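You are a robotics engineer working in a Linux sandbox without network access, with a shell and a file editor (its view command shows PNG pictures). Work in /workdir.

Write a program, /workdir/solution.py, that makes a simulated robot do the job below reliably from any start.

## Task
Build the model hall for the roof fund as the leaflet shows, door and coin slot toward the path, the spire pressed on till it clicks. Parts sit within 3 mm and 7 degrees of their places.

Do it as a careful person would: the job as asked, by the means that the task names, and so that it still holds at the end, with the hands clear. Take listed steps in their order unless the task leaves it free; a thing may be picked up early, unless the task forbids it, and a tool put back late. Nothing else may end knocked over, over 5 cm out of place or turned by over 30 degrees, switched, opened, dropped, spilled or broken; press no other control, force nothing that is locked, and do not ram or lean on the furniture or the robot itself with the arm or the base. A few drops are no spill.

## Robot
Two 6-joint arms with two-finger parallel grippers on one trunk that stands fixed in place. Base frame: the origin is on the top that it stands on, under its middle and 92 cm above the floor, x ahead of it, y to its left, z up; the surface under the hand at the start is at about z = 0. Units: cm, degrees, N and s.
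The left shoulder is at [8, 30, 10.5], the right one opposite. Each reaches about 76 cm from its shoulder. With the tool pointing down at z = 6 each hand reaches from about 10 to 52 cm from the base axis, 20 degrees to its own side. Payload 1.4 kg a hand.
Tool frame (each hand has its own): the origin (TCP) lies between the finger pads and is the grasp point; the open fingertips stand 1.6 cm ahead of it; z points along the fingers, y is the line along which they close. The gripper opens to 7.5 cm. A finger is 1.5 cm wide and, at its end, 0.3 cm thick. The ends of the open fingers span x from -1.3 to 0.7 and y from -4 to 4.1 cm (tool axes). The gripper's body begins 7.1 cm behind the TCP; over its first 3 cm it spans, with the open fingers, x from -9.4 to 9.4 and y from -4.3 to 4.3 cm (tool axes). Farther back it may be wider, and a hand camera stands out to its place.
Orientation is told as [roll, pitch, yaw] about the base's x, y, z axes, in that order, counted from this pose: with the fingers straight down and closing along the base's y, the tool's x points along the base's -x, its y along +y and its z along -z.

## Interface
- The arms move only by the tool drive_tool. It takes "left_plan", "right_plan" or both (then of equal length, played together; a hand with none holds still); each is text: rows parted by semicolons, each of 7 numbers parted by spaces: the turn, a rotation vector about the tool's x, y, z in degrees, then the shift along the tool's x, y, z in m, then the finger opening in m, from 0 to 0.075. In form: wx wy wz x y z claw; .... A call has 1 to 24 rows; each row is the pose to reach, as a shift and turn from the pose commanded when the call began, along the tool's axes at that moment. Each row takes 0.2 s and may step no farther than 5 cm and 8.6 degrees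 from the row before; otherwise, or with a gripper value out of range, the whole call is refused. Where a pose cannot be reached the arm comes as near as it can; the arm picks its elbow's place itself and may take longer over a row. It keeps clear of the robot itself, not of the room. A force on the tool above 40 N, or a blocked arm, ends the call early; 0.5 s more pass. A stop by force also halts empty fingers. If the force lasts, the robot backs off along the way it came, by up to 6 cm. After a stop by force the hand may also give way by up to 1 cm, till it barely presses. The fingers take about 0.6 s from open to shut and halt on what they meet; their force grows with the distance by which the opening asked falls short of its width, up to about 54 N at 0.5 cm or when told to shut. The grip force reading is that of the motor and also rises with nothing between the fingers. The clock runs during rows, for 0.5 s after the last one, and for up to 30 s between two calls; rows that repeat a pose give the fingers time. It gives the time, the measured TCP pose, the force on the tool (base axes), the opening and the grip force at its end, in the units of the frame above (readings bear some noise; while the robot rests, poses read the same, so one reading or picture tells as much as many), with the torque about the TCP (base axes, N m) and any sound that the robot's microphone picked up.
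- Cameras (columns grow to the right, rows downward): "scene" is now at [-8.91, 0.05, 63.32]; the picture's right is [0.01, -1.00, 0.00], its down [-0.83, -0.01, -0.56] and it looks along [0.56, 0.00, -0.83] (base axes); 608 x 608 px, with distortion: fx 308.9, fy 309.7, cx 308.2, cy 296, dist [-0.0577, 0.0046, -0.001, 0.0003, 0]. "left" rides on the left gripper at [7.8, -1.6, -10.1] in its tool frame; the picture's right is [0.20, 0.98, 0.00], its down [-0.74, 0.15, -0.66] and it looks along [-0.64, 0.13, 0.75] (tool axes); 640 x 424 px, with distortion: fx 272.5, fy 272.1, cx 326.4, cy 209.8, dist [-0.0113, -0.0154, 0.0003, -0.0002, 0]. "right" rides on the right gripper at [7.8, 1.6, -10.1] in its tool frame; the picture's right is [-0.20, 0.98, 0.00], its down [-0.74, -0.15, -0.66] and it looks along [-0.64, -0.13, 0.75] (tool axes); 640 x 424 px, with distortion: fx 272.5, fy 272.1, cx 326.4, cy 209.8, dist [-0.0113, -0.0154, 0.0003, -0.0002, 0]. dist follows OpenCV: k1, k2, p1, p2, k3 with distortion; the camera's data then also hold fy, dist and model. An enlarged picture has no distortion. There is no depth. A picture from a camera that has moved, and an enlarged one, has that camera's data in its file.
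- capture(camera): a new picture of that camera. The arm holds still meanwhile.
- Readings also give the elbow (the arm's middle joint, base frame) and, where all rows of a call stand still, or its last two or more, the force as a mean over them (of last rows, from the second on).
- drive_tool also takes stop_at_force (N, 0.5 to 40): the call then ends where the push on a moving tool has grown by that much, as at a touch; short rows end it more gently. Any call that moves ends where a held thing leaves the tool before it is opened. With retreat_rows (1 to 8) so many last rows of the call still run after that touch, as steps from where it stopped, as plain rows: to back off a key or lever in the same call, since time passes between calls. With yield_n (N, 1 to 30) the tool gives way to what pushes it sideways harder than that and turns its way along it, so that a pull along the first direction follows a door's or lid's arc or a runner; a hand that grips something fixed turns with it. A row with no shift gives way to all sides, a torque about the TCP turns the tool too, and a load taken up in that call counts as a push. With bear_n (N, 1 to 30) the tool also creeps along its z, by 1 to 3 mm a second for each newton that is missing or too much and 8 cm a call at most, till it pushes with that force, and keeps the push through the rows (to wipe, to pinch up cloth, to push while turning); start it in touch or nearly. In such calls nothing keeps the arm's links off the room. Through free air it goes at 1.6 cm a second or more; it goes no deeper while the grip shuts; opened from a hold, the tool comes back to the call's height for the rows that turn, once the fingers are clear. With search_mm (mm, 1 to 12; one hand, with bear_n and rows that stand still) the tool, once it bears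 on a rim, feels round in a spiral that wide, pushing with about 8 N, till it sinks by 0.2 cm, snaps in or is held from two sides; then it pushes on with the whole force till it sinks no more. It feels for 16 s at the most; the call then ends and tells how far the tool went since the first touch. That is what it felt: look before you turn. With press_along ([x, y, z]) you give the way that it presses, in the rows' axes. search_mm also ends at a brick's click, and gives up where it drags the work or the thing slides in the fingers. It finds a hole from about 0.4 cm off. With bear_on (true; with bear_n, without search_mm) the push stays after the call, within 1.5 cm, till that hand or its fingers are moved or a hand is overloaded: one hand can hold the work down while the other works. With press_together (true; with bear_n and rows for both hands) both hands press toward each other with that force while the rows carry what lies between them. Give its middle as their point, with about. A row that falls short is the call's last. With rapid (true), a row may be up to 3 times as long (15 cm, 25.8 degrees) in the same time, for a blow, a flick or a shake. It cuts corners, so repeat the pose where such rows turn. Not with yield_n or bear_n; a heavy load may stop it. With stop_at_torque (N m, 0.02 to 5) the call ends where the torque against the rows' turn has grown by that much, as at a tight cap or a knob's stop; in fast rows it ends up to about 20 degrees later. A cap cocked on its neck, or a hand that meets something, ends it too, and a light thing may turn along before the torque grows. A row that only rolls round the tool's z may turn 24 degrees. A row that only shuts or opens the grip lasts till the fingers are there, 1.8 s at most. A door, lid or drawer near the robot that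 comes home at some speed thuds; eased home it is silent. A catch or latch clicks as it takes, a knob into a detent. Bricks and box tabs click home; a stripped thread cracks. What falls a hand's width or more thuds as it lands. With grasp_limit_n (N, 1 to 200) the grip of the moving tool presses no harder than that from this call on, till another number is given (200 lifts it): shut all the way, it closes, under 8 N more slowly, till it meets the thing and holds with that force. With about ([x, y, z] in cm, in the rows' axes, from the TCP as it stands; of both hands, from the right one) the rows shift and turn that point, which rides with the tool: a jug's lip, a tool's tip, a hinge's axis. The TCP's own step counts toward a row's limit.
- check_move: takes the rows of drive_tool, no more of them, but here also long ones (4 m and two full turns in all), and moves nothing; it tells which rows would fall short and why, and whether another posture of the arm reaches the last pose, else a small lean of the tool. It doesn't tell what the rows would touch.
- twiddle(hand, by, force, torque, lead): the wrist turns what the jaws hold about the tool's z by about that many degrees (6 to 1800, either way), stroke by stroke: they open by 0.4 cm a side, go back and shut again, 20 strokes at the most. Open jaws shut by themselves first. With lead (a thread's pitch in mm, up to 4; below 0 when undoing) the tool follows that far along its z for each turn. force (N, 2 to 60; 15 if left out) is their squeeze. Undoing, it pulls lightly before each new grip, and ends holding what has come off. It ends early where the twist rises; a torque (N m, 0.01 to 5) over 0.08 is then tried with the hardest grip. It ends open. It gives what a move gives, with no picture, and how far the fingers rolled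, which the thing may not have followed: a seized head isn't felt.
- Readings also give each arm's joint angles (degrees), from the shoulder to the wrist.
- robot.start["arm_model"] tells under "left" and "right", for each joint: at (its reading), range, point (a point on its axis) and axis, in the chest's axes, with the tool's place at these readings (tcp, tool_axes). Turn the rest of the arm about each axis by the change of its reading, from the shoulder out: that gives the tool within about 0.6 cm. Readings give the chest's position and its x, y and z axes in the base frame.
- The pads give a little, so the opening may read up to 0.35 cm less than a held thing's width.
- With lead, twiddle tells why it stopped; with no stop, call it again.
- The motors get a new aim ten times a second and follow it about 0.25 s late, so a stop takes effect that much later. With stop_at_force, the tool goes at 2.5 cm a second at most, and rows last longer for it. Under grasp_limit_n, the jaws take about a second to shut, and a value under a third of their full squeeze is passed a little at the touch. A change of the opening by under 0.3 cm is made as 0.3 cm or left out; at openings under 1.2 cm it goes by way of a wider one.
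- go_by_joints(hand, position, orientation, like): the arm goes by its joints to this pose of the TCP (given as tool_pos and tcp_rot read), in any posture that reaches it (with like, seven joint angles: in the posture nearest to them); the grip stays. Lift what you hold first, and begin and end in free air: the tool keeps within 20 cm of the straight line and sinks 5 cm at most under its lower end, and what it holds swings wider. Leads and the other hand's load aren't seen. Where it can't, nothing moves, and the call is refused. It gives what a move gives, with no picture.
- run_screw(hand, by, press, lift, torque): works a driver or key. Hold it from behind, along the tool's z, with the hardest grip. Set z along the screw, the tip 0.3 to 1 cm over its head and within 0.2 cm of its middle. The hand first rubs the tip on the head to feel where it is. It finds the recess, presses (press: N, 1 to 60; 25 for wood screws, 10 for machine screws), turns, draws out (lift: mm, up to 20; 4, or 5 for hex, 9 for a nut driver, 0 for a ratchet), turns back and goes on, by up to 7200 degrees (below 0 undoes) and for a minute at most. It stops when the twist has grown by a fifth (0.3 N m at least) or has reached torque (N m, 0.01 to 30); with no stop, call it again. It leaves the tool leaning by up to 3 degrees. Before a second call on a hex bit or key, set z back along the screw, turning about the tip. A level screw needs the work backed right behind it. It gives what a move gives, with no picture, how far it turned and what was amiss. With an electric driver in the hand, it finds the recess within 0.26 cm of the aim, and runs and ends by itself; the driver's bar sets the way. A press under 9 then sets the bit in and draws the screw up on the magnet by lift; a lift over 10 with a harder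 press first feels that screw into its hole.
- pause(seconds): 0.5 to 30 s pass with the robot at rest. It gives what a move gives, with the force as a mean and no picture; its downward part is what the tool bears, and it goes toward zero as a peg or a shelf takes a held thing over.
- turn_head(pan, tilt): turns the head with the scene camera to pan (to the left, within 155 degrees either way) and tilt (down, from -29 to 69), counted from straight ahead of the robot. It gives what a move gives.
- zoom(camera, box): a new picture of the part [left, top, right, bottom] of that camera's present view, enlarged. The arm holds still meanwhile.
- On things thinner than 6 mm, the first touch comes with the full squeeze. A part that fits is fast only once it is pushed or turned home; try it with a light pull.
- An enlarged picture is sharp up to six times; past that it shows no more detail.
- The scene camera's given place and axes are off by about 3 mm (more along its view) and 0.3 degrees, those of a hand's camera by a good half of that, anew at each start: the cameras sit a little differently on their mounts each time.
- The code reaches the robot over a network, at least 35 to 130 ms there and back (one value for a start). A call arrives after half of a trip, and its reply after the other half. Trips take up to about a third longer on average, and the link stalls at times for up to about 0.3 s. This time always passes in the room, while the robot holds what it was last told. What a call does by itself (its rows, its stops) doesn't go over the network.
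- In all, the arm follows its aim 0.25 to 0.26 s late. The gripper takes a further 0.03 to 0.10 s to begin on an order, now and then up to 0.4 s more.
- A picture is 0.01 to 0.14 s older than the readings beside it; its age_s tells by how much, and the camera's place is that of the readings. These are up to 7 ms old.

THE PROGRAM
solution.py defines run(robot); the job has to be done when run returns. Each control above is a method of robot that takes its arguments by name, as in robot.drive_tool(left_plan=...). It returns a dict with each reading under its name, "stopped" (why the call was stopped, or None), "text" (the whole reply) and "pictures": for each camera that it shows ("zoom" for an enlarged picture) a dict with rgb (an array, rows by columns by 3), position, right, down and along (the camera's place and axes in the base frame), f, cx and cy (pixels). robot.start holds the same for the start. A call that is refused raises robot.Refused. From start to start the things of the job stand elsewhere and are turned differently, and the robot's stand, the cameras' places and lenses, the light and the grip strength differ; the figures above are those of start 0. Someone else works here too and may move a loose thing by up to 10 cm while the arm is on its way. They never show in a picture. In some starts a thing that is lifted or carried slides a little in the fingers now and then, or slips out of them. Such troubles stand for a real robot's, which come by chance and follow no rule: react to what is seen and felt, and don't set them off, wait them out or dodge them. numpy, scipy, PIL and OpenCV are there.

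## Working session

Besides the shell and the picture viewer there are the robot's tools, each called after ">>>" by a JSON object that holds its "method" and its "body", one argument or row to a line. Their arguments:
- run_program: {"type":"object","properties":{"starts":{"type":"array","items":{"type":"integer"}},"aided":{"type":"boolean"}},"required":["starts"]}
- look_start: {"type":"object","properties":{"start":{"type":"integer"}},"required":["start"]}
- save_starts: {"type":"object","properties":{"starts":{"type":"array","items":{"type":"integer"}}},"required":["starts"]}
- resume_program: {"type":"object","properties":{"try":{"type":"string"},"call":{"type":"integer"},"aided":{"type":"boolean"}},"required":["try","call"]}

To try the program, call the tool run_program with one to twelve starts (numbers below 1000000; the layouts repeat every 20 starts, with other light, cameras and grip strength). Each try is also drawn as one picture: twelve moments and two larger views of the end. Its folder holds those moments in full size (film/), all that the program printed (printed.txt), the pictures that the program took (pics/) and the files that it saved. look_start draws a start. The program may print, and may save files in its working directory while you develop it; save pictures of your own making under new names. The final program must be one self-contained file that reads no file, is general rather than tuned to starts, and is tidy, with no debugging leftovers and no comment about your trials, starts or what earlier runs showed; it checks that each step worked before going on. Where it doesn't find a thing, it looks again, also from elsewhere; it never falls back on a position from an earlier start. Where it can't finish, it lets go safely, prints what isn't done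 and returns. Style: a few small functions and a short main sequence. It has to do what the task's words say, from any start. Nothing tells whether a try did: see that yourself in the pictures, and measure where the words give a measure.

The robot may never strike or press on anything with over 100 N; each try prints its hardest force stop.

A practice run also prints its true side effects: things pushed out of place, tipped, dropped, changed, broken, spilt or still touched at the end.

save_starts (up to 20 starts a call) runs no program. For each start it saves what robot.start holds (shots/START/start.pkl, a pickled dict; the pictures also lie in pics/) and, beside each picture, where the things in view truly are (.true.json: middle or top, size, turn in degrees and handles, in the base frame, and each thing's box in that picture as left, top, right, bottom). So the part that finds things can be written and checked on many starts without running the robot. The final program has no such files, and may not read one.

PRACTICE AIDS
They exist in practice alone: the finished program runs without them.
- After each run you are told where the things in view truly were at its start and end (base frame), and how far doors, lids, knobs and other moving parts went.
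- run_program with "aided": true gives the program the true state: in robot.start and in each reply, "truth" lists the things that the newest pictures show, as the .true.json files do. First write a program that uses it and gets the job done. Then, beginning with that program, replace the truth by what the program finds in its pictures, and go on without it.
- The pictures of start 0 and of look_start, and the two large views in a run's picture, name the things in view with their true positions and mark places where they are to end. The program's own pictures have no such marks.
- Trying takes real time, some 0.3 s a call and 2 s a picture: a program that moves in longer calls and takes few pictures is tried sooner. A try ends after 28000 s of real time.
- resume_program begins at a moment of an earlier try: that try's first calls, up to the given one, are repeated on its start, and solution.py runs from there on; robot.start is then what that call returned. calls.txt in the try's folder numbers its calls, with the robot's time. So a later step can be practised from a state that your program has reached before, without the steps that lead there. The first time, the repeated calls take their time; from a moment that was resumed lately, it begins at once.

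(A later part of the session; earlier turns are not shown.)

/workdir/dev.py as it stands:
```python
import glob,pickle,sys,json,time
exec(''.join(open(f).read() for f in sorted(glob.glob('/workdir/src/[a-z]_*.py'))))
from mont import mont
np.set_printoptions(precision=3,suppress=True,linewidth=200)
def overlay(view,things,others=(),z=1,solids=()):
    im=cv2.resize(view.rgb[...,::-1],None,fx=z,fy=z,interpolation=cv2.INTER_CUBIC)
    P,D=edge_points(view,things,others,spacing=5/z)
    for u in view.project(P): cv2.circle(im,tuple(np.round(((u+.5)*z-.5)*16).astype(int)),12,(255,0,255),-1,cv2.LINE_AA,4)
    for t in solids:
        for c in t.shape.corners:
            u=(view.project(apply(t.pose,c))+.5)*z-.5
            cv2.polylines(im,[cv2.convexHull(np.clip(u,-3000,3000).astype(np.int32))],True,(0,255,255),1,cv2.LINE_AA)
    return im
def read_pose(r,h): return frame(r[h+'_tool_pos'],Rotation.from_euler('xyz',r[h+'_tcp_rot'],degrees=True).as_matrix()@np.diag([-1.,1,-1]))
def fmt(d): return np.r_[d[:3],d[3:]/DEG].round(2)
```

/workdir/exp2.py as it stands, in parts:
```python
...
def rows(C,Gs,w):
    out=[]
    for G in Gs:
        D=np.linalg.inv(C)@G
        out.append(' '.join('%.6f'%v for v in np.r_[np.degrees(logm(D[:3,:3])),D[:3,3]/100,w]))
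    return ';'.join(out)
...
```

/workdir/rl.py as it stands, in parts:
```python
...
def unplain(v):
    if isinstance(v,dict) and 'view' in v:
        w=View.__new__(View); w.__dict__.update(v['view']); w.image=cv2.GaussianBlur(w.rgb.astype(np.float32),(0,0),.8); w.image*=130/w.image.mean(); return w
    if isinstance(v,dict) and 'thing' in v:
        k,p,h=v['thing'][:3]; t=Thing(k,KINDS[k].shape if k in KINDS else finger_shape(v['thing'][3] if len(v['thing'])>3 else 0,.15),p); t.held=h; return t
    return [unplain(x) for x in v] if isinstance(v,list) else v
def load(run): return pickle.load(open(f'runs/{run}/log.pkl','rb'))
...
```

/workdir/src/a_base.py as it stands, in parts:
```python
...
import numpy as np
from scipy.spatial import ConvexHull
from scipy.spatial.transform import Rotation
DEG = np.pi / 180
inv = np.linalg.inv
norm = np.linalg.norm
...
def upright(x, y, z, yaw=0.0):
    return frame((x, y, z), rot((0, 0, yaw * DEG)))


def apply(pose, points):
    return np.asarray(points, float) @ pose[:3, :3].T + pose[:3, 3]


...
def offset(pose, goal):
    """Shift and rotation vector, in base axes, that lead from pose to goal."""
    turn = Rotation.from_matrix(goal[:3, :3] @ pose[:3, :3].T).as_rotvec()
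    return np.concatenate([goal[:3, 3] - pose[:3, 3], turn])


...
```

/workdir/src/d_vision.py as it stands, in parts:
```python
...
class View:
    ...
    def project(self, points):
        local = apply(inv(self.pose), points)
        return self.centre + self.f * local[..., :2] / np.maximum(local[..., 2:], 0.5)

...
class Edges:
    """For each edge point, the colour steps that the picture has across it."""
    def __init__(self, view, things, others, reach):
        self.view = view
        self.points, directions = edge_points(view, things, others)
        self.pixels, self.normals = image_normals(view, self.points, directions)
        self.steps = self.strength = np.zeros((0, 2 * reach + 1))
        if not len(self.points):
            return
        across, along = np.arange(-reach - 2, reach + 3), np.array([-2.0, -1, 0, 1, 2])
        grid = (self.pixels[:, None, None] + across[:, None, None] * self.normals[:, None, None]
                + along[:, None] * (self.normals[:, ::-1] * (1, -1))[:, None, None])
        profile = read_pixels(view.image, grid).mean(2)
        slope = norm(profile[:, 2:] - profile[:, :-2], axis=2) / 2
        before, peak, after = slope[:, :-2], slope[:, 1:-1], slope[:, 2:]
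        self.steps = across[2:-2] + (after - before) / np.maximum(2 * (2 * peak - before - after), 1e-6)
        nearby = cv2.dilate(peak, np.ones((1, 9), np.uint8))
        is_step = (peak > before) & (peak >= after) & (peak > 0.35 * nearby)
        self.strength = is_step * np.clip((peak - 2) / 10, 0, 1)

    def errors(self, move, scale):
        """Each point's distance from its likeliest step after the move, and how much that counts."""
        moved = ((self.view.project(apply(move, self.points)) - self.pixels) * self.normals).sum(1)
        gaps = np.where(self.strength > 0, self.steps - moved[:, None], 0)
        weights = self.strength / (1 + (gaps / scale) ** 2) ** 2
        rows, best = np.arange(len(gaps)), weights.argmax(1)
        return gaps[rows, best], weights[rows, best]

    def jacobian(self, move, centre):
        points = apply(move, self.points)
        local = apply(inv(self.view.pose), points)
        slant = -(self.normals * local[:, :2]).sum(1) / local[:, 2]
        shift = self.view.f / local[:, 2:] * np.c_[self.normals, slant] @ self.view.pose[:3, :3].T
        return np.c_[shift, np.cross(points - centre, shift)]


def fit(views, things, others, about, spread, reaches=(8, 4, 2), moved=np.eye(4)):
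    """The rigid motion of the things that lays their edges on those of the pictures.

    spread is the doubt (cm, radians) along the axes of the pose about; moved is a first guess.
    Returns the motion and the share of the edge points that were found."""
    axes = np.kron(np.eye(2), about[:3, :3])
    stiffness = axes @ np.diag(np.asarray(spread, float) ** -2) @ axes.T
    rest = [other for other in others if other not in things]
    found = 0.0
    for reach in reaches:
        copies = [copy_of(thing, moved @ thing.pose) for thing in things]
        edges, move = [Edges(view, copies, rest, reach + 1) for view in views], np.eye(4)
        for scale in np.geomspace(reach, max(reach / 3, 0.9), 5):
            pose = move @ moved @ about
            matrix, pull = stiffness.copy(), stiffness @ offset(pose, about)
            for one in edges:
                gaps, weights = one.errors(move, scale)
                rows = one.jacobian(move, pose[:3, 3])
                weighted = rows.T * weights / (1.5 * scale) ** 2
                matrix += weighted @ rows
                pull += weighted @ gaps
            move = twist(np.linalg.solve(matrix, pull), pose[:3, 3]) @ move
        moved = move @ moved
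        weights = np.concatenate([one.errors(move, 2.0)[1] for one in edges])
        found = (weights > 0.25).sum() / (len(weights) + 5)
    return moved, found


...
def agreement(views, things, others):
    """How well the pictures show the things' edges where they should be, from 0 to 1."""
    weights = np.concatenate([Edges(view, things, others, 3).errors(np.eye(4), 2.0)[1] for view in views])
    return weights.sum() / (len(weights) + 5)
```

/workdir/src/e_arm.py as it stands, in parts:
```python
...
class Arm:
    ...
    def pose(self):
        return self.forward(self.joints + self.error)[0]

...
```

View /workdir/pics/m.png

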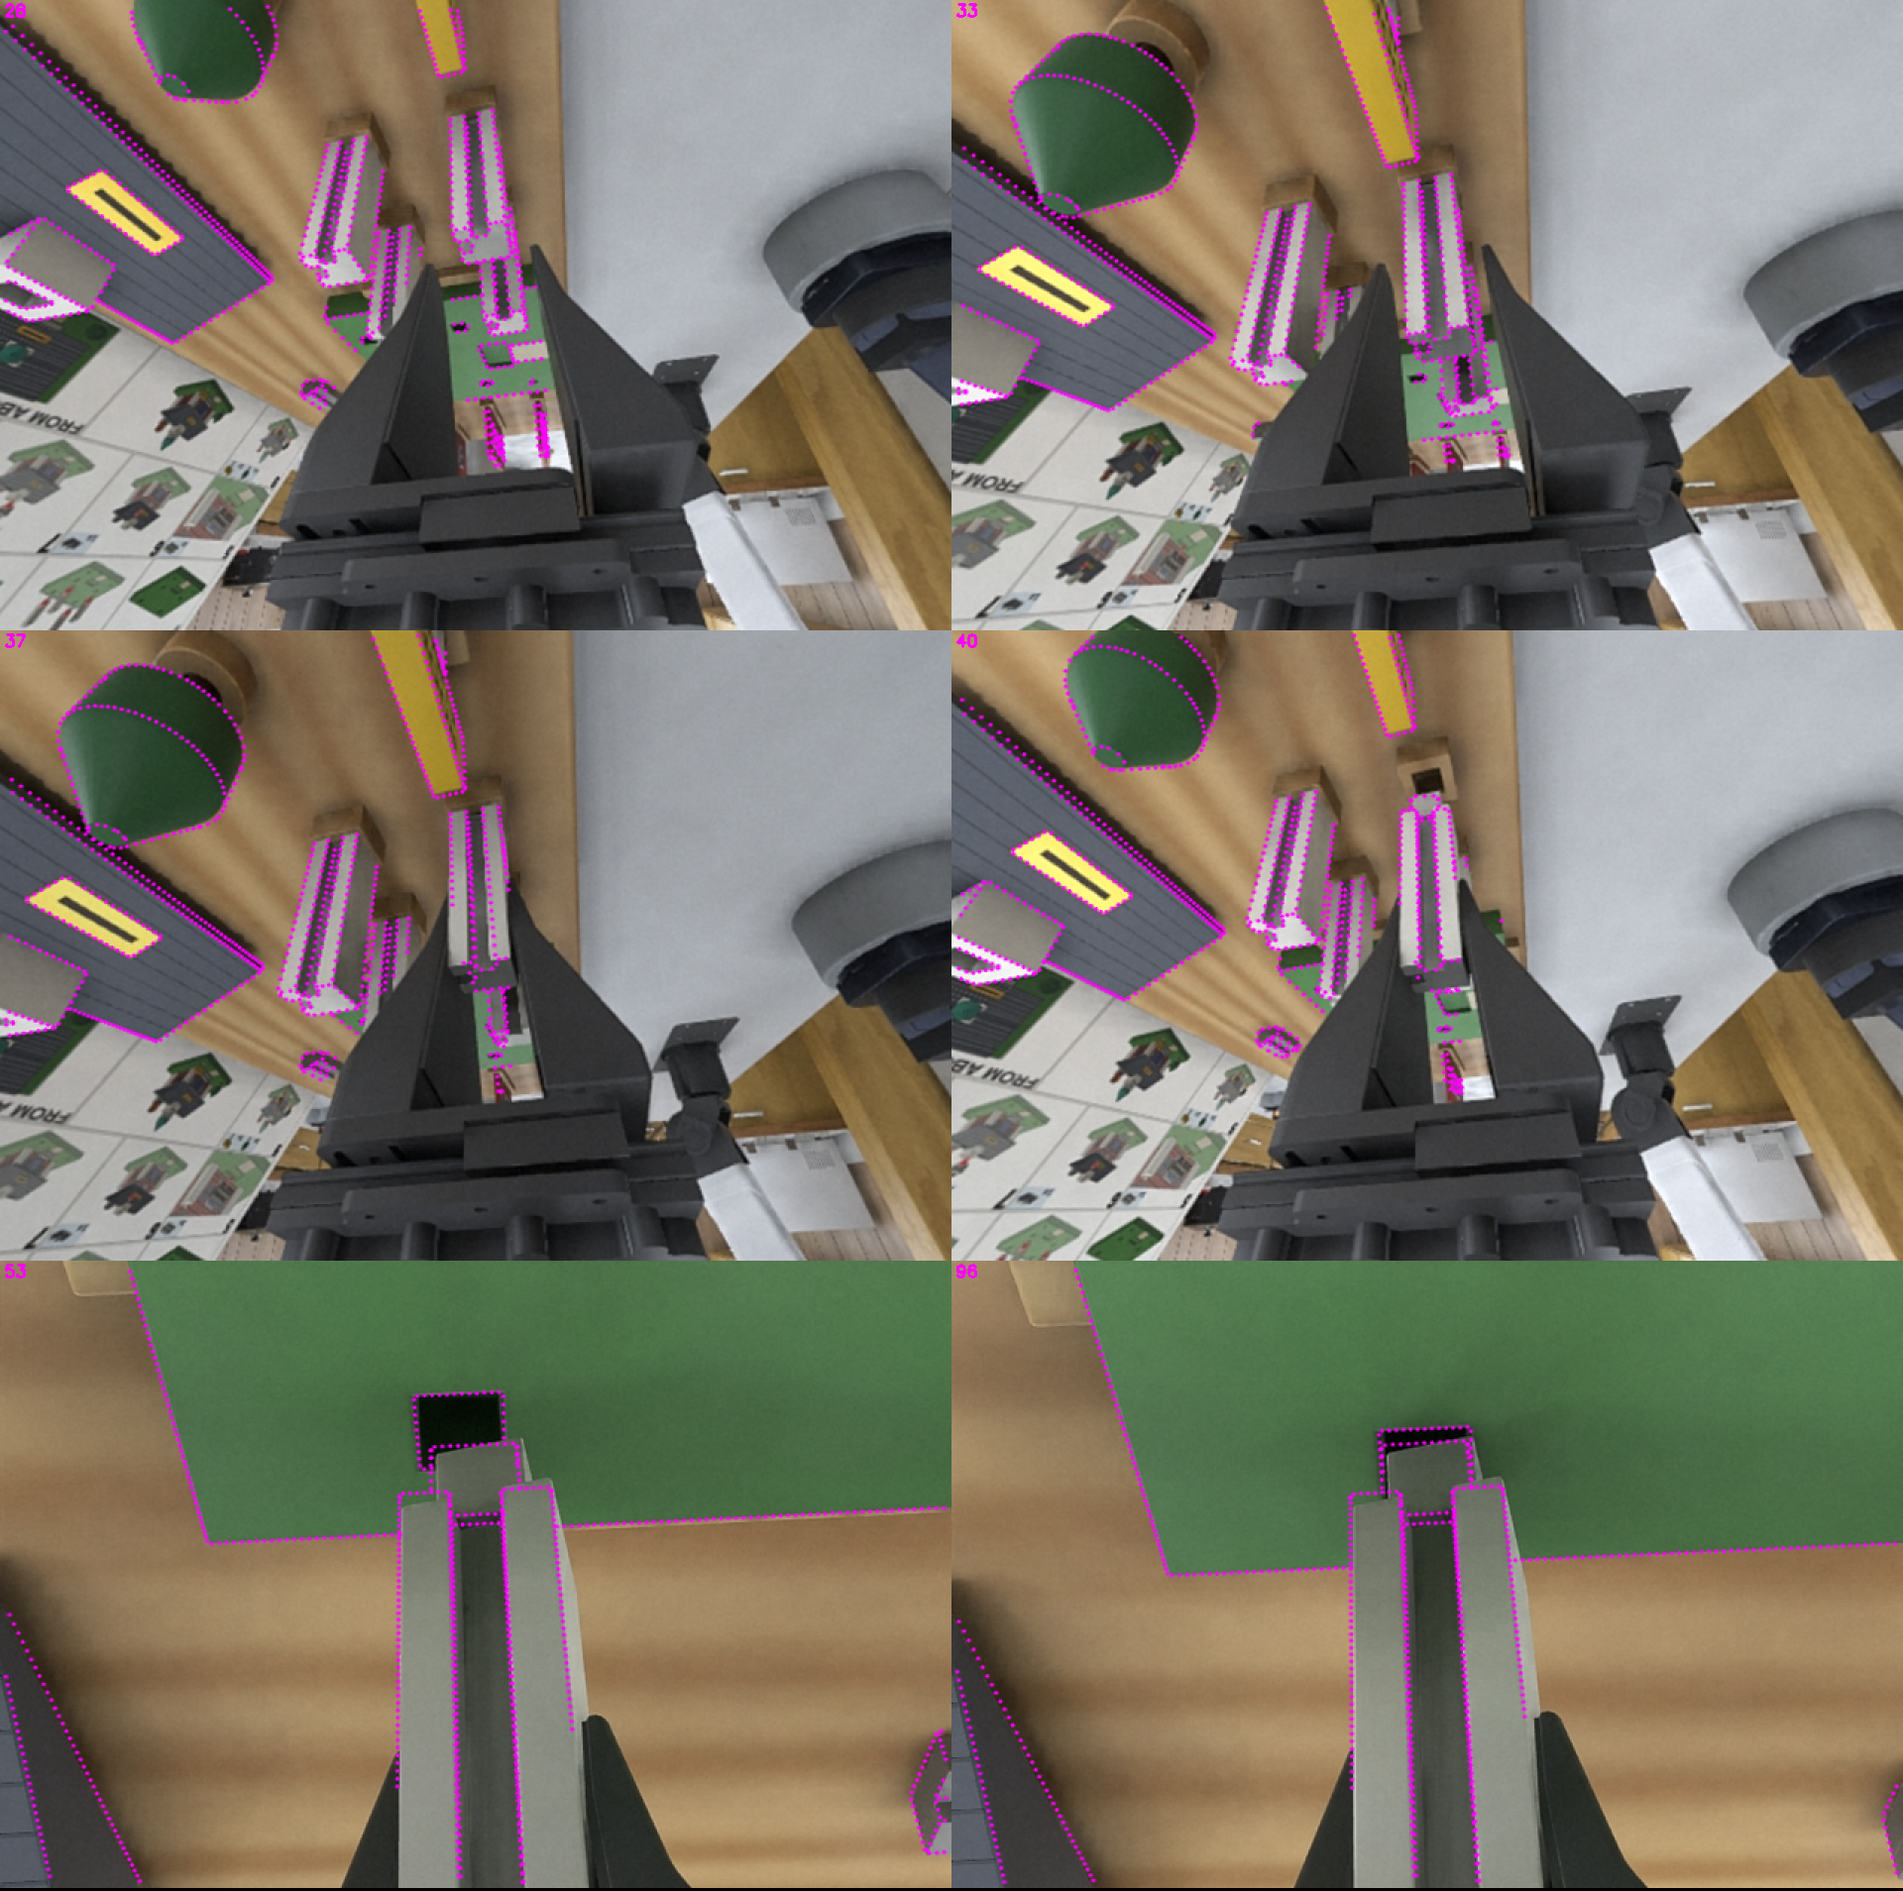

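```bash
cd /workdir && python3 - <<'E'
s=open('src/d_vision.py').read()
s=s.replace('''        self.strength = is_step * np.clip((peak - 2) / 10, 0, 1)
''','''        self.strength = is_step * np.clip((peak - 2) / 10, 0, 1)
        if reach <= 5:
            self.share_out()

    def share_out(self):
        """Leaves each step to the nearest of the edges that run side by side, and drops those that blur into one."""
        one, other = cKDTree(self.pixels).query_pairs(11, output_type="ndarray").T
        one, other = np.r_[one, other], np.r_[other, one]
        apart = self.pixels[other] - self.pixels[one]
        across = (apart * self.normals[one]).sum(1)
        beside = ((np.abs((self.normals[one] * self.normals[other]).sum(1)) > 0.95) & (np.abs(across) > 0.6)
                  & ((apart ** 2).sum(1) - across ** 2 < 16))
        for side in (-1, 1):
            room, rivals = np.full(len(self.pixels), 99.0), beside & (across * side > 0)
            np.minimum.at(room, one[rivals], np.abs(across[rivals]))
            self.strength *= self.steps * side < room[:, None] / 2
            self.trust = self.trust * np.clip((room - 2) / 2, 0.05, 1)
''')
s=s.replace('''        if not len(self.points):
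            return
        across, along''','''        self.trust = np.ones(len(self.points))
        if not len(self.points):
            return
        across, along''')
s=s.replace("weighted = rows.T * weights / (1.5 * scale) ** 2","weighted = rows.T * weights * one.trust / (1.5 * scale) ** 2")
s=s.replace('''        weights = np.concatenate([one.errors(move, 2.0)[1] for one in edges])
        found = (weights > 0.25).sum() / (len(weights) + 5)''','''        found = (sum(one.trust[one.errors(move, 2.0)[1] > 0.25].sum() for one in edges)
                 / (sum(one.trust.sum() for one in edges) + 5))''')
s=s.replace('''    weights = np.concatenate([Edges(view, things, others, 3).errors(np.eye(4), 2.0)[1] for view in views])
    return weights.sum() / (len(weights) + 5)''','''    edges = [Edges(view, things, others, 3) for view in views]
    return sum(one.errors(np.eye(4), 2.0)[1] @ one.trust for one in edges) / (sum(one.trust.sum() for one in edges) + 5)''')
open('src/d_vision.py','w').write(s)
s=open('src/a_base.py').read()
s=s.replace("import ConvexHull","import ConvexHull, cKDTree")
open('src/a_base.py','w').write(s)
E
cat > t2.py <<'E'
from rl import *
class R: start=pickle.load(open('shots/0/start.pkl','rb'))
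L=load(sys.argv[1]); plan=None
for i,e in enumerate(L[:int(sys.argv[2])]):
    if e[0]=='PLAN' or e[0]=='plan' and e[2]: plan=e[2]
    if e[0]=='entered': print('entered')
    if e[0]!='look': continue
    e=unplain(e); v,T=e[2],e[3]; hand=T[-1]
    held=[t for t in T[:-1] if t.held]
    if not held:
        p=min(T[1:-1],key=lambda t:norm(t.pose[:2,3]-hand.pose[:2,3])); p.pose=upright(*p.pose[:2,3],2,round(np.arctan2(p.pose[1,0],p.pose[0,0])/DEG/90)*90)
        m,f=fit([v],[p],T,p.pose,[.3,.3,.02,.3*DEG,.3*DEG,3*DEG],(4,2)); p.pose=m@p.pose
        H=inv(hand.pose)@p.pose; print(i,'stand %.2f'%f,fmt(offset(np.eye(4),p.pose)),'hold',H[:3,3].round(2)); H0=H
        continue
    p=held[0]; p.pose=hand.pose@H0
    for k in range(2): m,f=fit([v],[p],T,hand.pose,[.4,.1,.4,1*DEG,5*DEG,.5*DEG],(8,4,2) if k==0 else (3,2)); p.pose=m@p.pose
    H=inv(hand.pose)@p.pose
    print(i,'f%4d %.2f'%(v.f,f),fmt(offset(H0,H)),'foot z %.2f'%p.pose[2,3], 'xy',(inv(T[0].pose)@p.pose)[:2,3].round(2))
E
python3 t2.py 011_start0 135
```

```text
25 stand 0.70 [ 24.03 -15.11   2.    -0.03  -0.01   0.57] hold [ 4.9   2.03 11.01]
28 stand 0.71 [ 24.04 -15.04   2.    -0.04  -0.03   0.12] hold [2.5  0.02 9.52]
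33 stand 0.69 [ 24.02 -15.18   2.    -0.03  -0.01  -0.19] hold [1.38 0.01 5.77]
37 stand 0.70 [ 24.09 -15.14   2.     0.02   0.22   0.7 ] hold [ 1.33 -0.1   5.79]
40 f 272 0.87 [ 0.11  0.05  0.3  -0.7   0.54  0.22] foot z 4.28 xy [ -5.46 -20.48]
44 f 272 0.87 [ 0.1   0.05  0.29 -0.73  0.49  0.16] foot z 8.38 xy [ 6.27 -5.25]
47 f 272 0.87 [ 0.12  0.05  0.3  -0.71  0.75  0.17] foot z 5.25 xy [ 6.03 -5.37]
50 f 272 0.88 [ 0.11  0.04  0.32 -0.65  0.89  0.16] foot z 4.68 xy [ 6.11 -5.17]
53 f 863 0.83 [ 0.09  0.05  0.   -0.44  0.34  0.89] foot z 4.87 xy [ 5.99 -5.18]
57 f 856 0.82 [ 0.1   0.05 -0.   -0.41  0.56  0.95] foot z 4.88 xy [ 5.97 -5.32]
61 f 856 0.82 [ 0.08  0.04  0.   -0.34  0.29  0.88] foot z 4.90 xy [ 6.1  -5.25]
65 f 856 0.94 [ 0.17  0.04  0.13 -0.34  0.81  1.07] foot z 4.84 xy [ 6.11 -5.13]
69 f 850 0.82 [ 0.1   0.04 -0.02 -0.29  0.54  0.98] foot z 5.01 xy [ 6.12 -5.26]
74 f 850 0.82 [ 0.11  0.03 -0.03 -0.23  0.6   0.94] foot z 4.12 xy [ 6.1  -5.22]
entered
78 f 272 0.85 [ 0.15  0.03  0.29 -0.5   1.15  0.16] foot z 4.92 xy [ 6.3  -5.22]
81 f 272 0.86 [ 0.12  0.02  0.31 -0.45  0.98  0.17] foot z 4.67 xy [ 6.31 -5.25]
84 f 863 0.81 [ 0.06  0.02  0.03 -0.07 -0.12  0.9 ] foot z 4.84 xy [ 6.21 -5.26]
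88 f 850 0.81 [ 0.16  0.03 -0.1  -0.22  1.4   1.05] foot z 4.98 xy [ 6.01 -5.27]
92 f 850 0.80 [ 0.13  0.02 -0.07 -0.13  0.92  0.99] foot z 4.96 xy [ 6.12 -5.24]
96 f 856 0.83 [ 0.14  0.02  0.14 -0.03  0.37  0.98] foot z 3.82 xy [ 6.14 -5.35]
entered
100 f 272 0.85 [ 0.18  0.02  0.28 -0.46  1.32  0.21] foot z 5.00 xy [ 6.23 -5.26]
103 f 272 0.87 [ 0.12  0.01  0.31 -0.39  0.99  0.18] foot z 4.71 xy [ 6.28 -5.17]
106 f 863 0.83 [0.08 0.01 0.   0.03 0.1  0.95] foot z 4.75 xy [ 6.15 -5.21]
110 f 856 0.81 [ 0.08  0.01 -0.01  0.04  0.16  0.88] foot z 4.74 xy [ 6.06 -5.32]
114 f 850 0.80 [ 0.09  0.01 -0.03  0.05  0.27  0.92] foot z 4.81 xy [ 6.03 -5.26]
118 f 850 0.80 [ 0.09  0.01 -0.02  0.1   0.15  0.88] foot z 4.78 xy [ 6.06 -5.35]
122 f 850 0.80 [ 0.09  0.   -0.02  0.11  0.17  0.89] foot z 4.81 xy [ 6.02 -5.31]
127 f 850 0.91 [0.19 0.01 0.1  0.03 1.15 1.13] foot z 3.85 xy [ 6.01 -5.36]
entered
131 f 272 0.86 [ 0.12  0.01  0.32 -0.35  1.09  0.18] foot z 4.87 xy [ 6.21 -5.29]
134 f 272 0.89 [ 0.12 -0.01  0.31 -0.22  1.03  0.16] foot z 4.64 xy [ 6.19 -5.3 ]
```

```bash
cd /workdir && cat >> t2.py <<'E'
    if i in map(int,sys.argv[3:]): 
        z=5 if v.f<300 else 2; im=overlay(v,[p],T,z); c=(v.project(apply(p.pose,(0,0,4.5 if z==5 else 2.5)))*z).astype(int)
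        x=max(c[0]-220,0); y=max(c[1]-400,0); raw=cv2.resize(v.rgb[...,::-1],None,fx=z,fy=z,interpolation=cv2.INTER_CUBIC)
        cut=lambda m:cv2.resize(m[y:y+800,x:x+440],(440,800)); globals().setdefault('IM',[]).append(np.vstack([cut(im),cut(raw)]))
if sys.argv[3:]: cv2.imwrite('pics/m.png',np.hstack(IM))
E
python3 t2.py 011_start0 135 40 50 53 65 >/dev/null
```

```text
(no output)
```

View /workdir/pics/m.png

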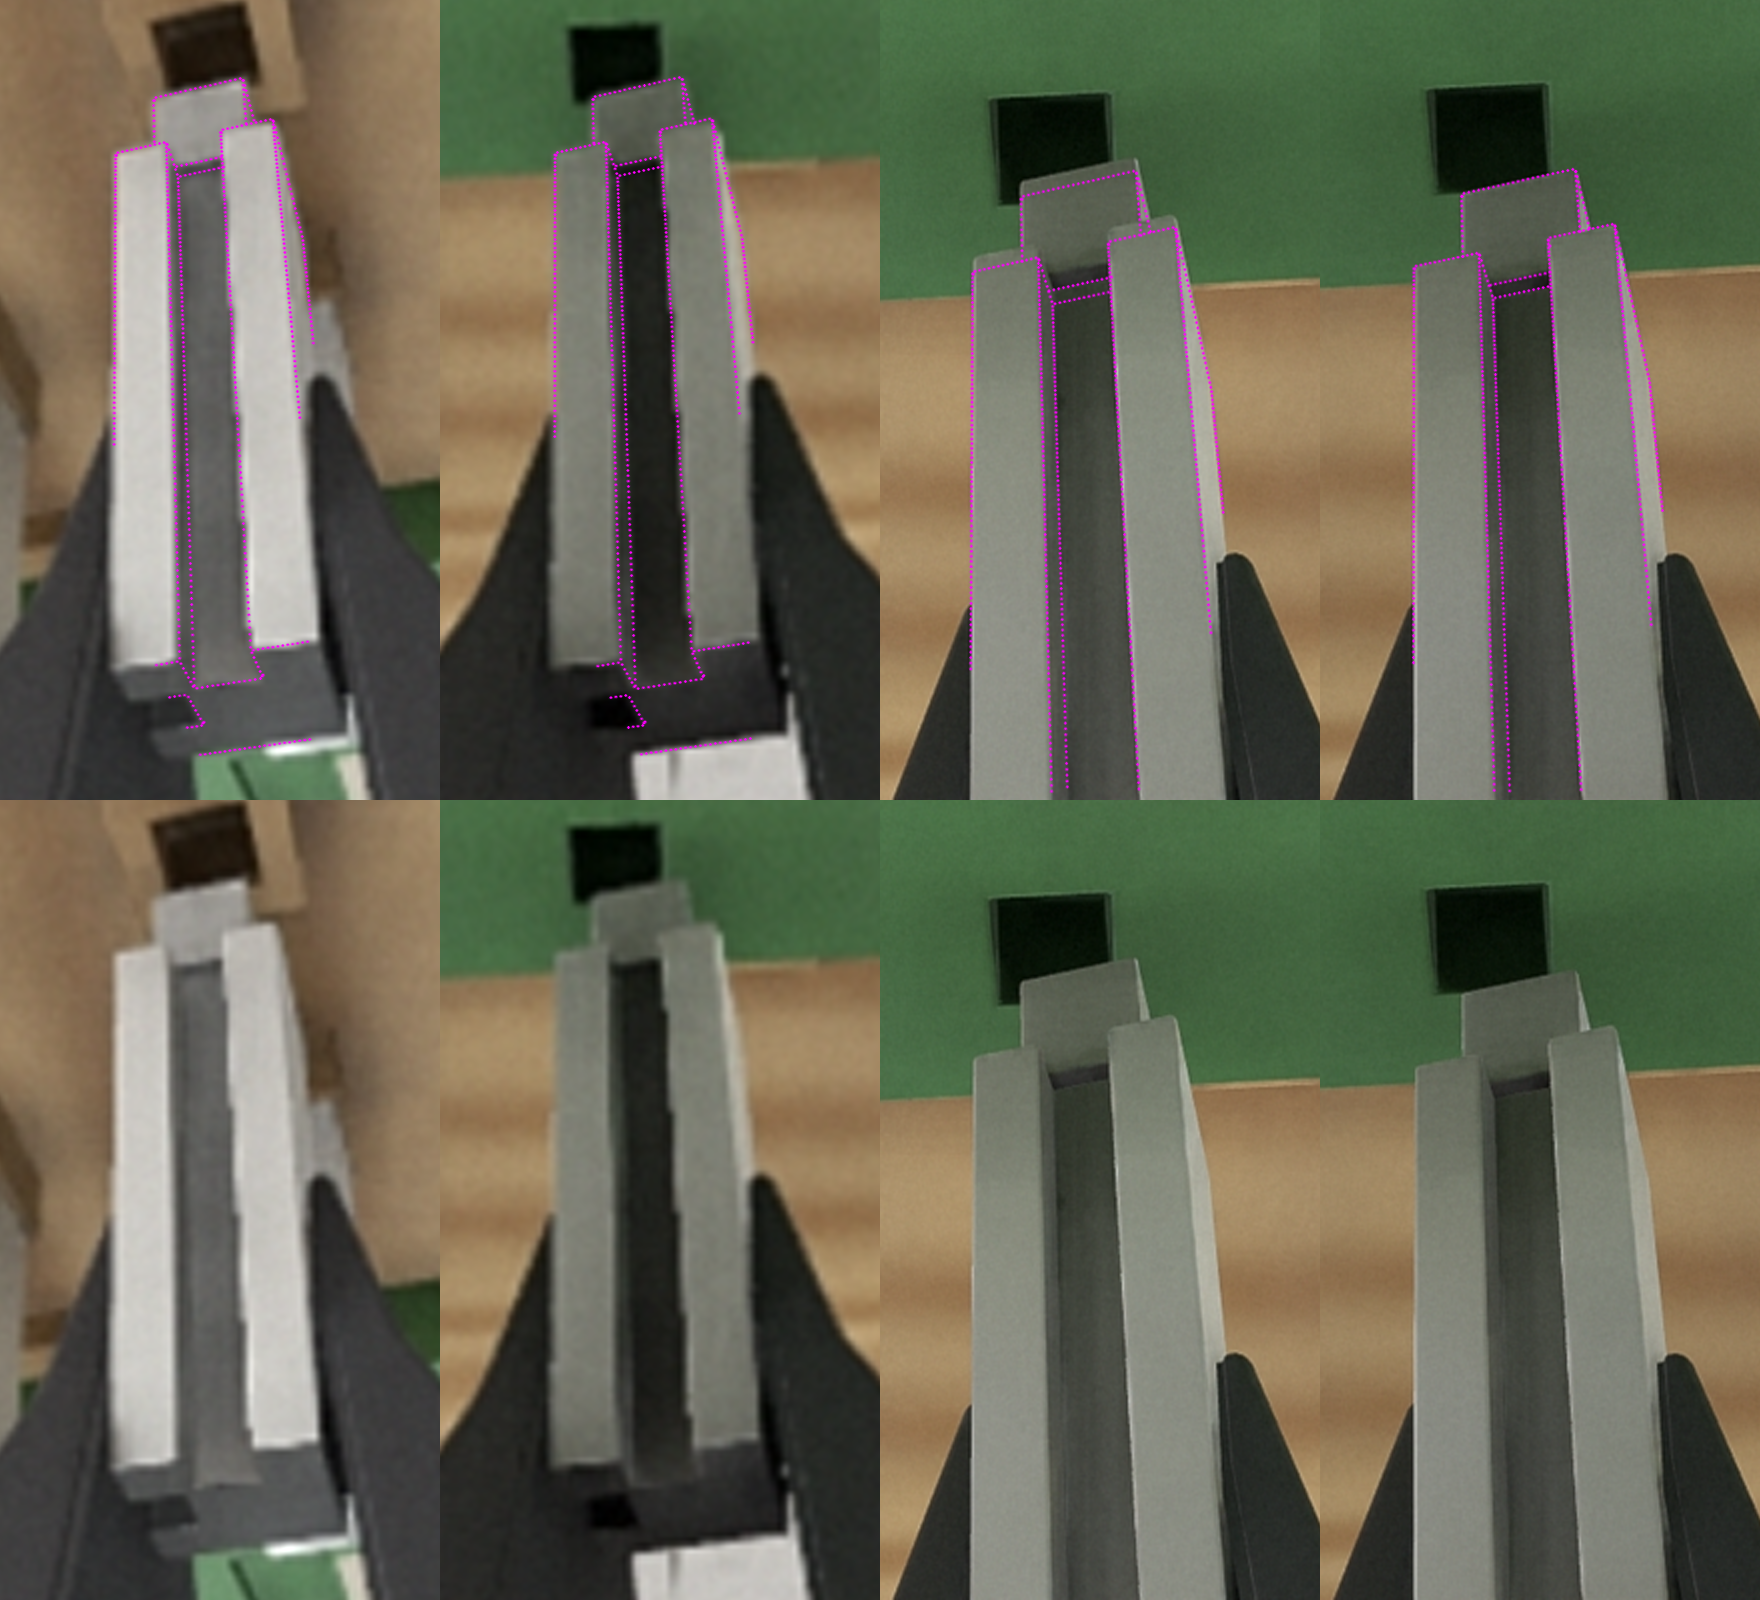

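```bash
cd /workdir && stat -c '%y %n' runs/011_start*/film.png runs/011_start1/log.pkl runs/011_start1/pics/00[2-9]*png runs/011_start1/pics/02[0-9]*png | cut -c12-19,36- | head -40; sed -n 1,40p runs/011_start1/calls.txt | cut -c1-100; python3 rl.py 011_start1 17 100 | cut -c1-150 | grep -v "^[0-9]* look"
```

```text
00:00:00 runs/011_start0/film.png
00:00:00 runs/011_start1/film.png
00:00:00 runs/011_start4/film.png
00:00:00 runs/011_start9/film.png
18:58:32 runs/011_start1/log.pkl
00:00:00 runs/011_start1/pics/007_scene.png
00:00:00 runs/011_start1/pics/008_zoom.png
00:00:00 runs/011_start1/pics/009_zoom.png
00:00:00 runs/011_start1/pics/022_right.png
00:00:00 runs/011_start1/pics/024_right.png
00:00:00 runs/011_start1/pics/027_right.png
1 1.0 s go_by_joints
2 2.1 s go_by_joints
3 3.2 s go_by_joints
4 4.3 s go_by_joints
5 5.7 s turn_head
6 5.8 s capture
7 6.2 s zoom
8 6.4 s zoom
9 6.5 s zoom
10 17.5 s drive_tool
11 22.1 s drive_tool
12 22.3 s capture
13 24.9 s drive_tool
14 25.0 s capture
15 28.0 s drive_tool
16 32.2 s drive_tool
17 35.0 s drive_tool
18 35.1 s capture
19 36.8 s drive_tool
20 36.9 s capture
21 40.5 s drive_tool
22 40.6 s capture
23 42.5 s drive_tool
24 48.0 s drive_tool
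25 50.4 s drive_tool
26 50.5 s capture
27 52.7 s drive_tool
28 52.8 s capture
29 57.1 s drive_tool
30 57.2 s capture
31 59.3 s drive_tool
32 59.5 s zoom
33 63.7 s drive_tool
34 63.8 s zoom
35 68.1 s drive_tool
36 68.2 s zoom
37 71.7 s drive_tool
38 71.8 s zoom
39 74.3 s drive_tool
40 74.4 s capture
17 PLAN 1.81 (['post', 'right'], 'lean 8')
18 drive r 3 q [-24.5 -21.3  84.5  61.2  91.    0.9] q-c [ 0.22  0.06  0.79 -1.07  0.46  0.18] w 7.49 F [-0.8  1.5 -5. ] 
19 drive r 20 q [  8.9 -25.  120.8  79.5  97.2  98.3] q-c [-0.34 -0.29 -0.65 -0.68 -0.74 -0.89] w 3.39 F [ 1.8 -0.9  3.1] 
21   refit post 0.85 [-0.01  0.    0.    0.01  0.04 -0.06]
22 drive r 9 q [  9.2 -18.  119.8  81.2  98.9  98.6] q-c [-0.    0.49  0.28 -0.02 -0.27  0.04] w 3.39 F [ 1.5  0.5 -0.6] 
24   refit post 0.94 [ 0.02  0.02  0.    0.03  0.07 -0.99]
25 drive r 11 q [  9.2 -17.9 127.   74.1  99.   99.8] q-c [-0.01  0.48  0.12  0.18 -0.17  0.2 ] w 3.39 F [ 0.  -0.1 -0.9] 
26 drive r 18 q [  9.3 -19.9 128.2  72.5  99.2  99.6] q-c [ 0.14  0.44  0.03  0.05 -0.02  0.03] w 3.39 F [-0.1 -0.3 -0.8] 
27 drive r 11 q [  9.1 -17.5 128.2  72.6  99.1  99.6] q-c [-0.2  -0.43  0.17  0.09 -0.08 -0.01] w 3.39 F [-1.6 -0.2  0.2] 
29   refit post 0.84 [-0.   -0.    0.    0.02 -0.11  0.74]
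30 grasp miss [-0.1  -0.    0.11  0.15 -0.54  0.74]
31 drive r 4 q [  9.3 -17.5 128.2  72.6  99.1  99.6] q-c [-0.02 -0.43  0.17  0.08 -0.07 -0.02] w 1.71 F [-1.3 -0.5 -0.1] 
33   refit post 0.88 [ 0.01  0.05  0.    0.53  0.92 -1.48]
34 drive r 14 q [  9.2 -18.5 122.7  78.5  99.1  99.6] q-c [-0.09 -0.4   0.19  0.04  0.05 -0.03] w 1.71 F [-1.5  0.2 -1.9] 
36   refit post 0.93 [-0.04 -0.07 -0.02 -0.34  0.25 -0.04]
37 drive r 6 q [  9.1 -43.5 123.2  77.9  99.2  99.7] q-c [-0.12  0.32  0.48 -0.64  0.01  0.14] w 1.71 F [-1.2  2.1 -2.4] 
38 drive r 24 q [ 34.1 -12.4  87.2  74.3  86.2 -40.5] q-c [-0.24 -0.61  1.28  1.02  1.    2.32] w 1.71 F [-3.  -2.2 -6. ] 
39 drive r 9 q [ 36.5  15.5  83.1  73.7  84.9 -54.1] q-c [ 0.09 -0.55  0.49  0.85  0.85  0.6 ] w 1.71 F [-4.6 -2.  -0.7] 
41   refit post 0.92 [ 0.01  0.01 -0.    0.05 -0.06 -0.14]
42 drive r 7 q [ 35.7  21.   80.8  75.1  83.7 -55.1] q-c [-0.04  0.18  0.13 -0.05  0.25  0.21] w 1.71 F [ 1.2  0.1 -1.1] 
44   refit post 0.93 [-0.02 -0.02  0.02  0.03  0.07  0.01]
45 drive r 18 q [ 35.9  19.6  83.2  72.6  83.7 -55.4] q-c [ 0.04  0.36 -0.15  0.25  0.02 -0.11] w 1.71 F [2.8 2.3 1.7] 
47   refit post 0.93 [ 0.    0.01 -0.01  0.01  0.03 -0.14]
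48 drive r 7 q [ 35.9  20.4  83.2  72.7  83.7 -55.4] q-c [-0.01 -0.97  0.16  0.06  0.01 -0.01] w 1.71 F [-3.9 -2.2 -0.5] 
50   refit post 0.86 [-0.05 -0.07  0.09 -0.91  0.38  1.36]
51 miss [ 0.01  0.07 -0.01  1.2  -0.63 -1.41] 0.7
52 drive r 18 q [ 35.9  20.4  83.2  72.3  83.7 -54.1] q-c [-0.01  0.08  0.19 -0.08 -0.07 -0.11] w 1.71 F [-2.1 -1.1 -2.1] 
54   refit post 0.89 [-0.01  0.   -0.01 -0.05  0.09  0.22]
55 miss [-0.03 -0.05 -0.01  1.11 -0.55 -0.26] 0.712
56 drive r 18 q [ 36.   20.3  83.1  72.4  83.7 -53.9] q-c [ 0.13  0.14  0.18  0.06 -0.09 -0.04] w 1.71 F [-0.9 -1.3 -1. ] 
58   refit post 0.89 [-0.    0.01 -0.02 -0.05  0.05  0.07]
59 miss [ 0.04 -0.03 -0.01  1.26 -0.73 -0.13] 0.709
60 drive r 14 q [ 36.   22.6  83.1  72.4  83.9 -53.9] q-c [-0.04 -1.43  0.15  0.03  0.23 -0.03] w 1.71 F [-3.  -1.7  1.2] 
62   refit post 0.89 [ 0.    0.01  0.01  0.47 -0.12 -0.05]
63 entered [-0.04 -0.1  -0.54 -1.51  1.23  0.04]
64 drive r 9 q [ 35.9  20.5  87.5  68.3  83.8 -54. ] q-c [ 0.08 -0.09 -0.37  0.8   0.38  0.06] w 1.71 F [-0.4 -0.2  2.1] 
66   refit post 0.92 [ 0.03  0.08 -0.09  0.63 -0.17 -0.22]
67 lowered [ 0.02  0.03 -0.01  0.42 -0.18  0.04]
68 drive r 2 q [ 36.   20.5  87.4  68.3  83.9 -54. ] q-c [ 0.16  0.16  0.16  0.03  0.13 -0.02] w 1.71 F [-0.6 -0.1 -1.6] 
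69 drive r 4 q [ 35.8  20.5  87.4  68.3  83.8 -54.1] q-c [-0.03  0.16  0.16  0.04 -0.   -0.06] w 2.83 F [-0.7  0.5 -0.6] 
70 drive r 17 q [ 35.8  20.6  78.6  77.4  83.8 -54.1] q-c [ 0.02  0.42  0.37 -0.18  0.03 -0.06] w 2.83 F [ 0.4  0.3 -1.4] 
72   refit post 0.93 [ 0.06 -0.03  0.    0.08 -0.33 -2.27]
73 placed post 0.929 [ 0.06  0.04  0.01  0.39 -0.59 -2.06]
74 step 1 2.1 81.2
75 PLAN 1.78 (['post', 'right'], 'lean 16')
76 drive r 2 q [ 35.8  16.1  78.7  77.2  83.8 -54.2] q-c [-0.06  0.79  0.13 -0.11 -0.03 -0.05] w 2.83 F [2.4 0.5 0.2] 
77 drive r 10 q [ 28.7 -20.8 115.5  73.9  77.6 -60.7] q-c [ 0.29 -0.4  -0.9   0.97  0.86  0.56] w 3.43 F [-0.3  1.2  2.2] 
79   refit post 0.83 [-0.02  0.    0.    0.03  0.13  0.27]
80 drive r 7 q [ 28.  -15.4 117.4  72.2  77.  -61.7] q-c [-0.03  0.46 -0.    0.22  0.28  0.03] w 3.43 F [ 1.5 -0.4 -1.1] 
82   refit post 0.95 [-0.   -0.01  0.   -0.01 -0.01 -0.23]
83 drive r 12 q [ 28.2 -15.  124.6  64.6  77.  -61.5] q-c [-0.15  0.71 -0.12  0.16  0.14 -0.1 ] w 3.43 F [1.7 1.  0.1] 
84 drive r 18 q [ 28.3 -16.7 126.2  63.2  77.  -61.6] q-c [-0.13  0.64  0.15  0.18  0.11 -0.21] w 3.43 F [-0.1 -1.1 -1. ] 
85 drive r 9 q [ 28.2 -15.1 126.2  63.2  77.1 -61.6] q-c [-0.02 -0.77  0.21  0.02  0.08  0.06] w 3.43 F [-2.3 -0.4  0.7] 
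87   refit post 0.92 [ 0.05  0.02  0.   -0.01 -0.   -2.9 ]
88 grasp miss [ 0.    0.08  0.07  0.3  -0.17 -3.11]
89 drive r 4 q [ 28.2 -15.1 126.2  63.2  77.  -61.6] q-c [-0.1  -0.72  0.22  0.02  0.01  0.01] w 1.71 F [-2.6  0.1  0.8] 
91   refit post 0.85 [ 0.04 -0.    0.    0.17  0.34 -3.5 ]
92 drive r 14 q [ 28.2 -15.8 120.9  69.1  77.  -61.7] q-c [ 0.02 -0.07  0.29  0.07  0.04 -0.09] w 1.71 F [-1.4 -0.4 -1.5] 
94   refit post 0.90 [ 0.   -0.07  0.02 -0.4   0.03 -0.12]
95 drive r 6 q [ 27.9 -41.1 121.4  68.5  76.5 -62.1] q-c [-0.3  -0.01  0.51 -0.61 -0.57 -0.4 ] w 1.71 F [ 0.4 -1.7 -2. ] 
96 drive r 24 q [ 46.8  26.6  65.   71.5 100.8  37.6] q-c [ 0.29 -0.72  0.37 -0.39 -0.15 -0.46] w 1.71 F [-1.4 -2.  -0.6] 
97 drive r 1 q [ 46.8  26.7  65.   71.5 100.8  37.6] q-c [ 0.28 -0.71  0.38 -0.39 -0.15 -0.41] w 1.71 F [-1.1 -0.5  0.2] 
99   refit post 0.90 [ 0.05 -0.01 -0.04 -0.14  0.45 -0.06]
```

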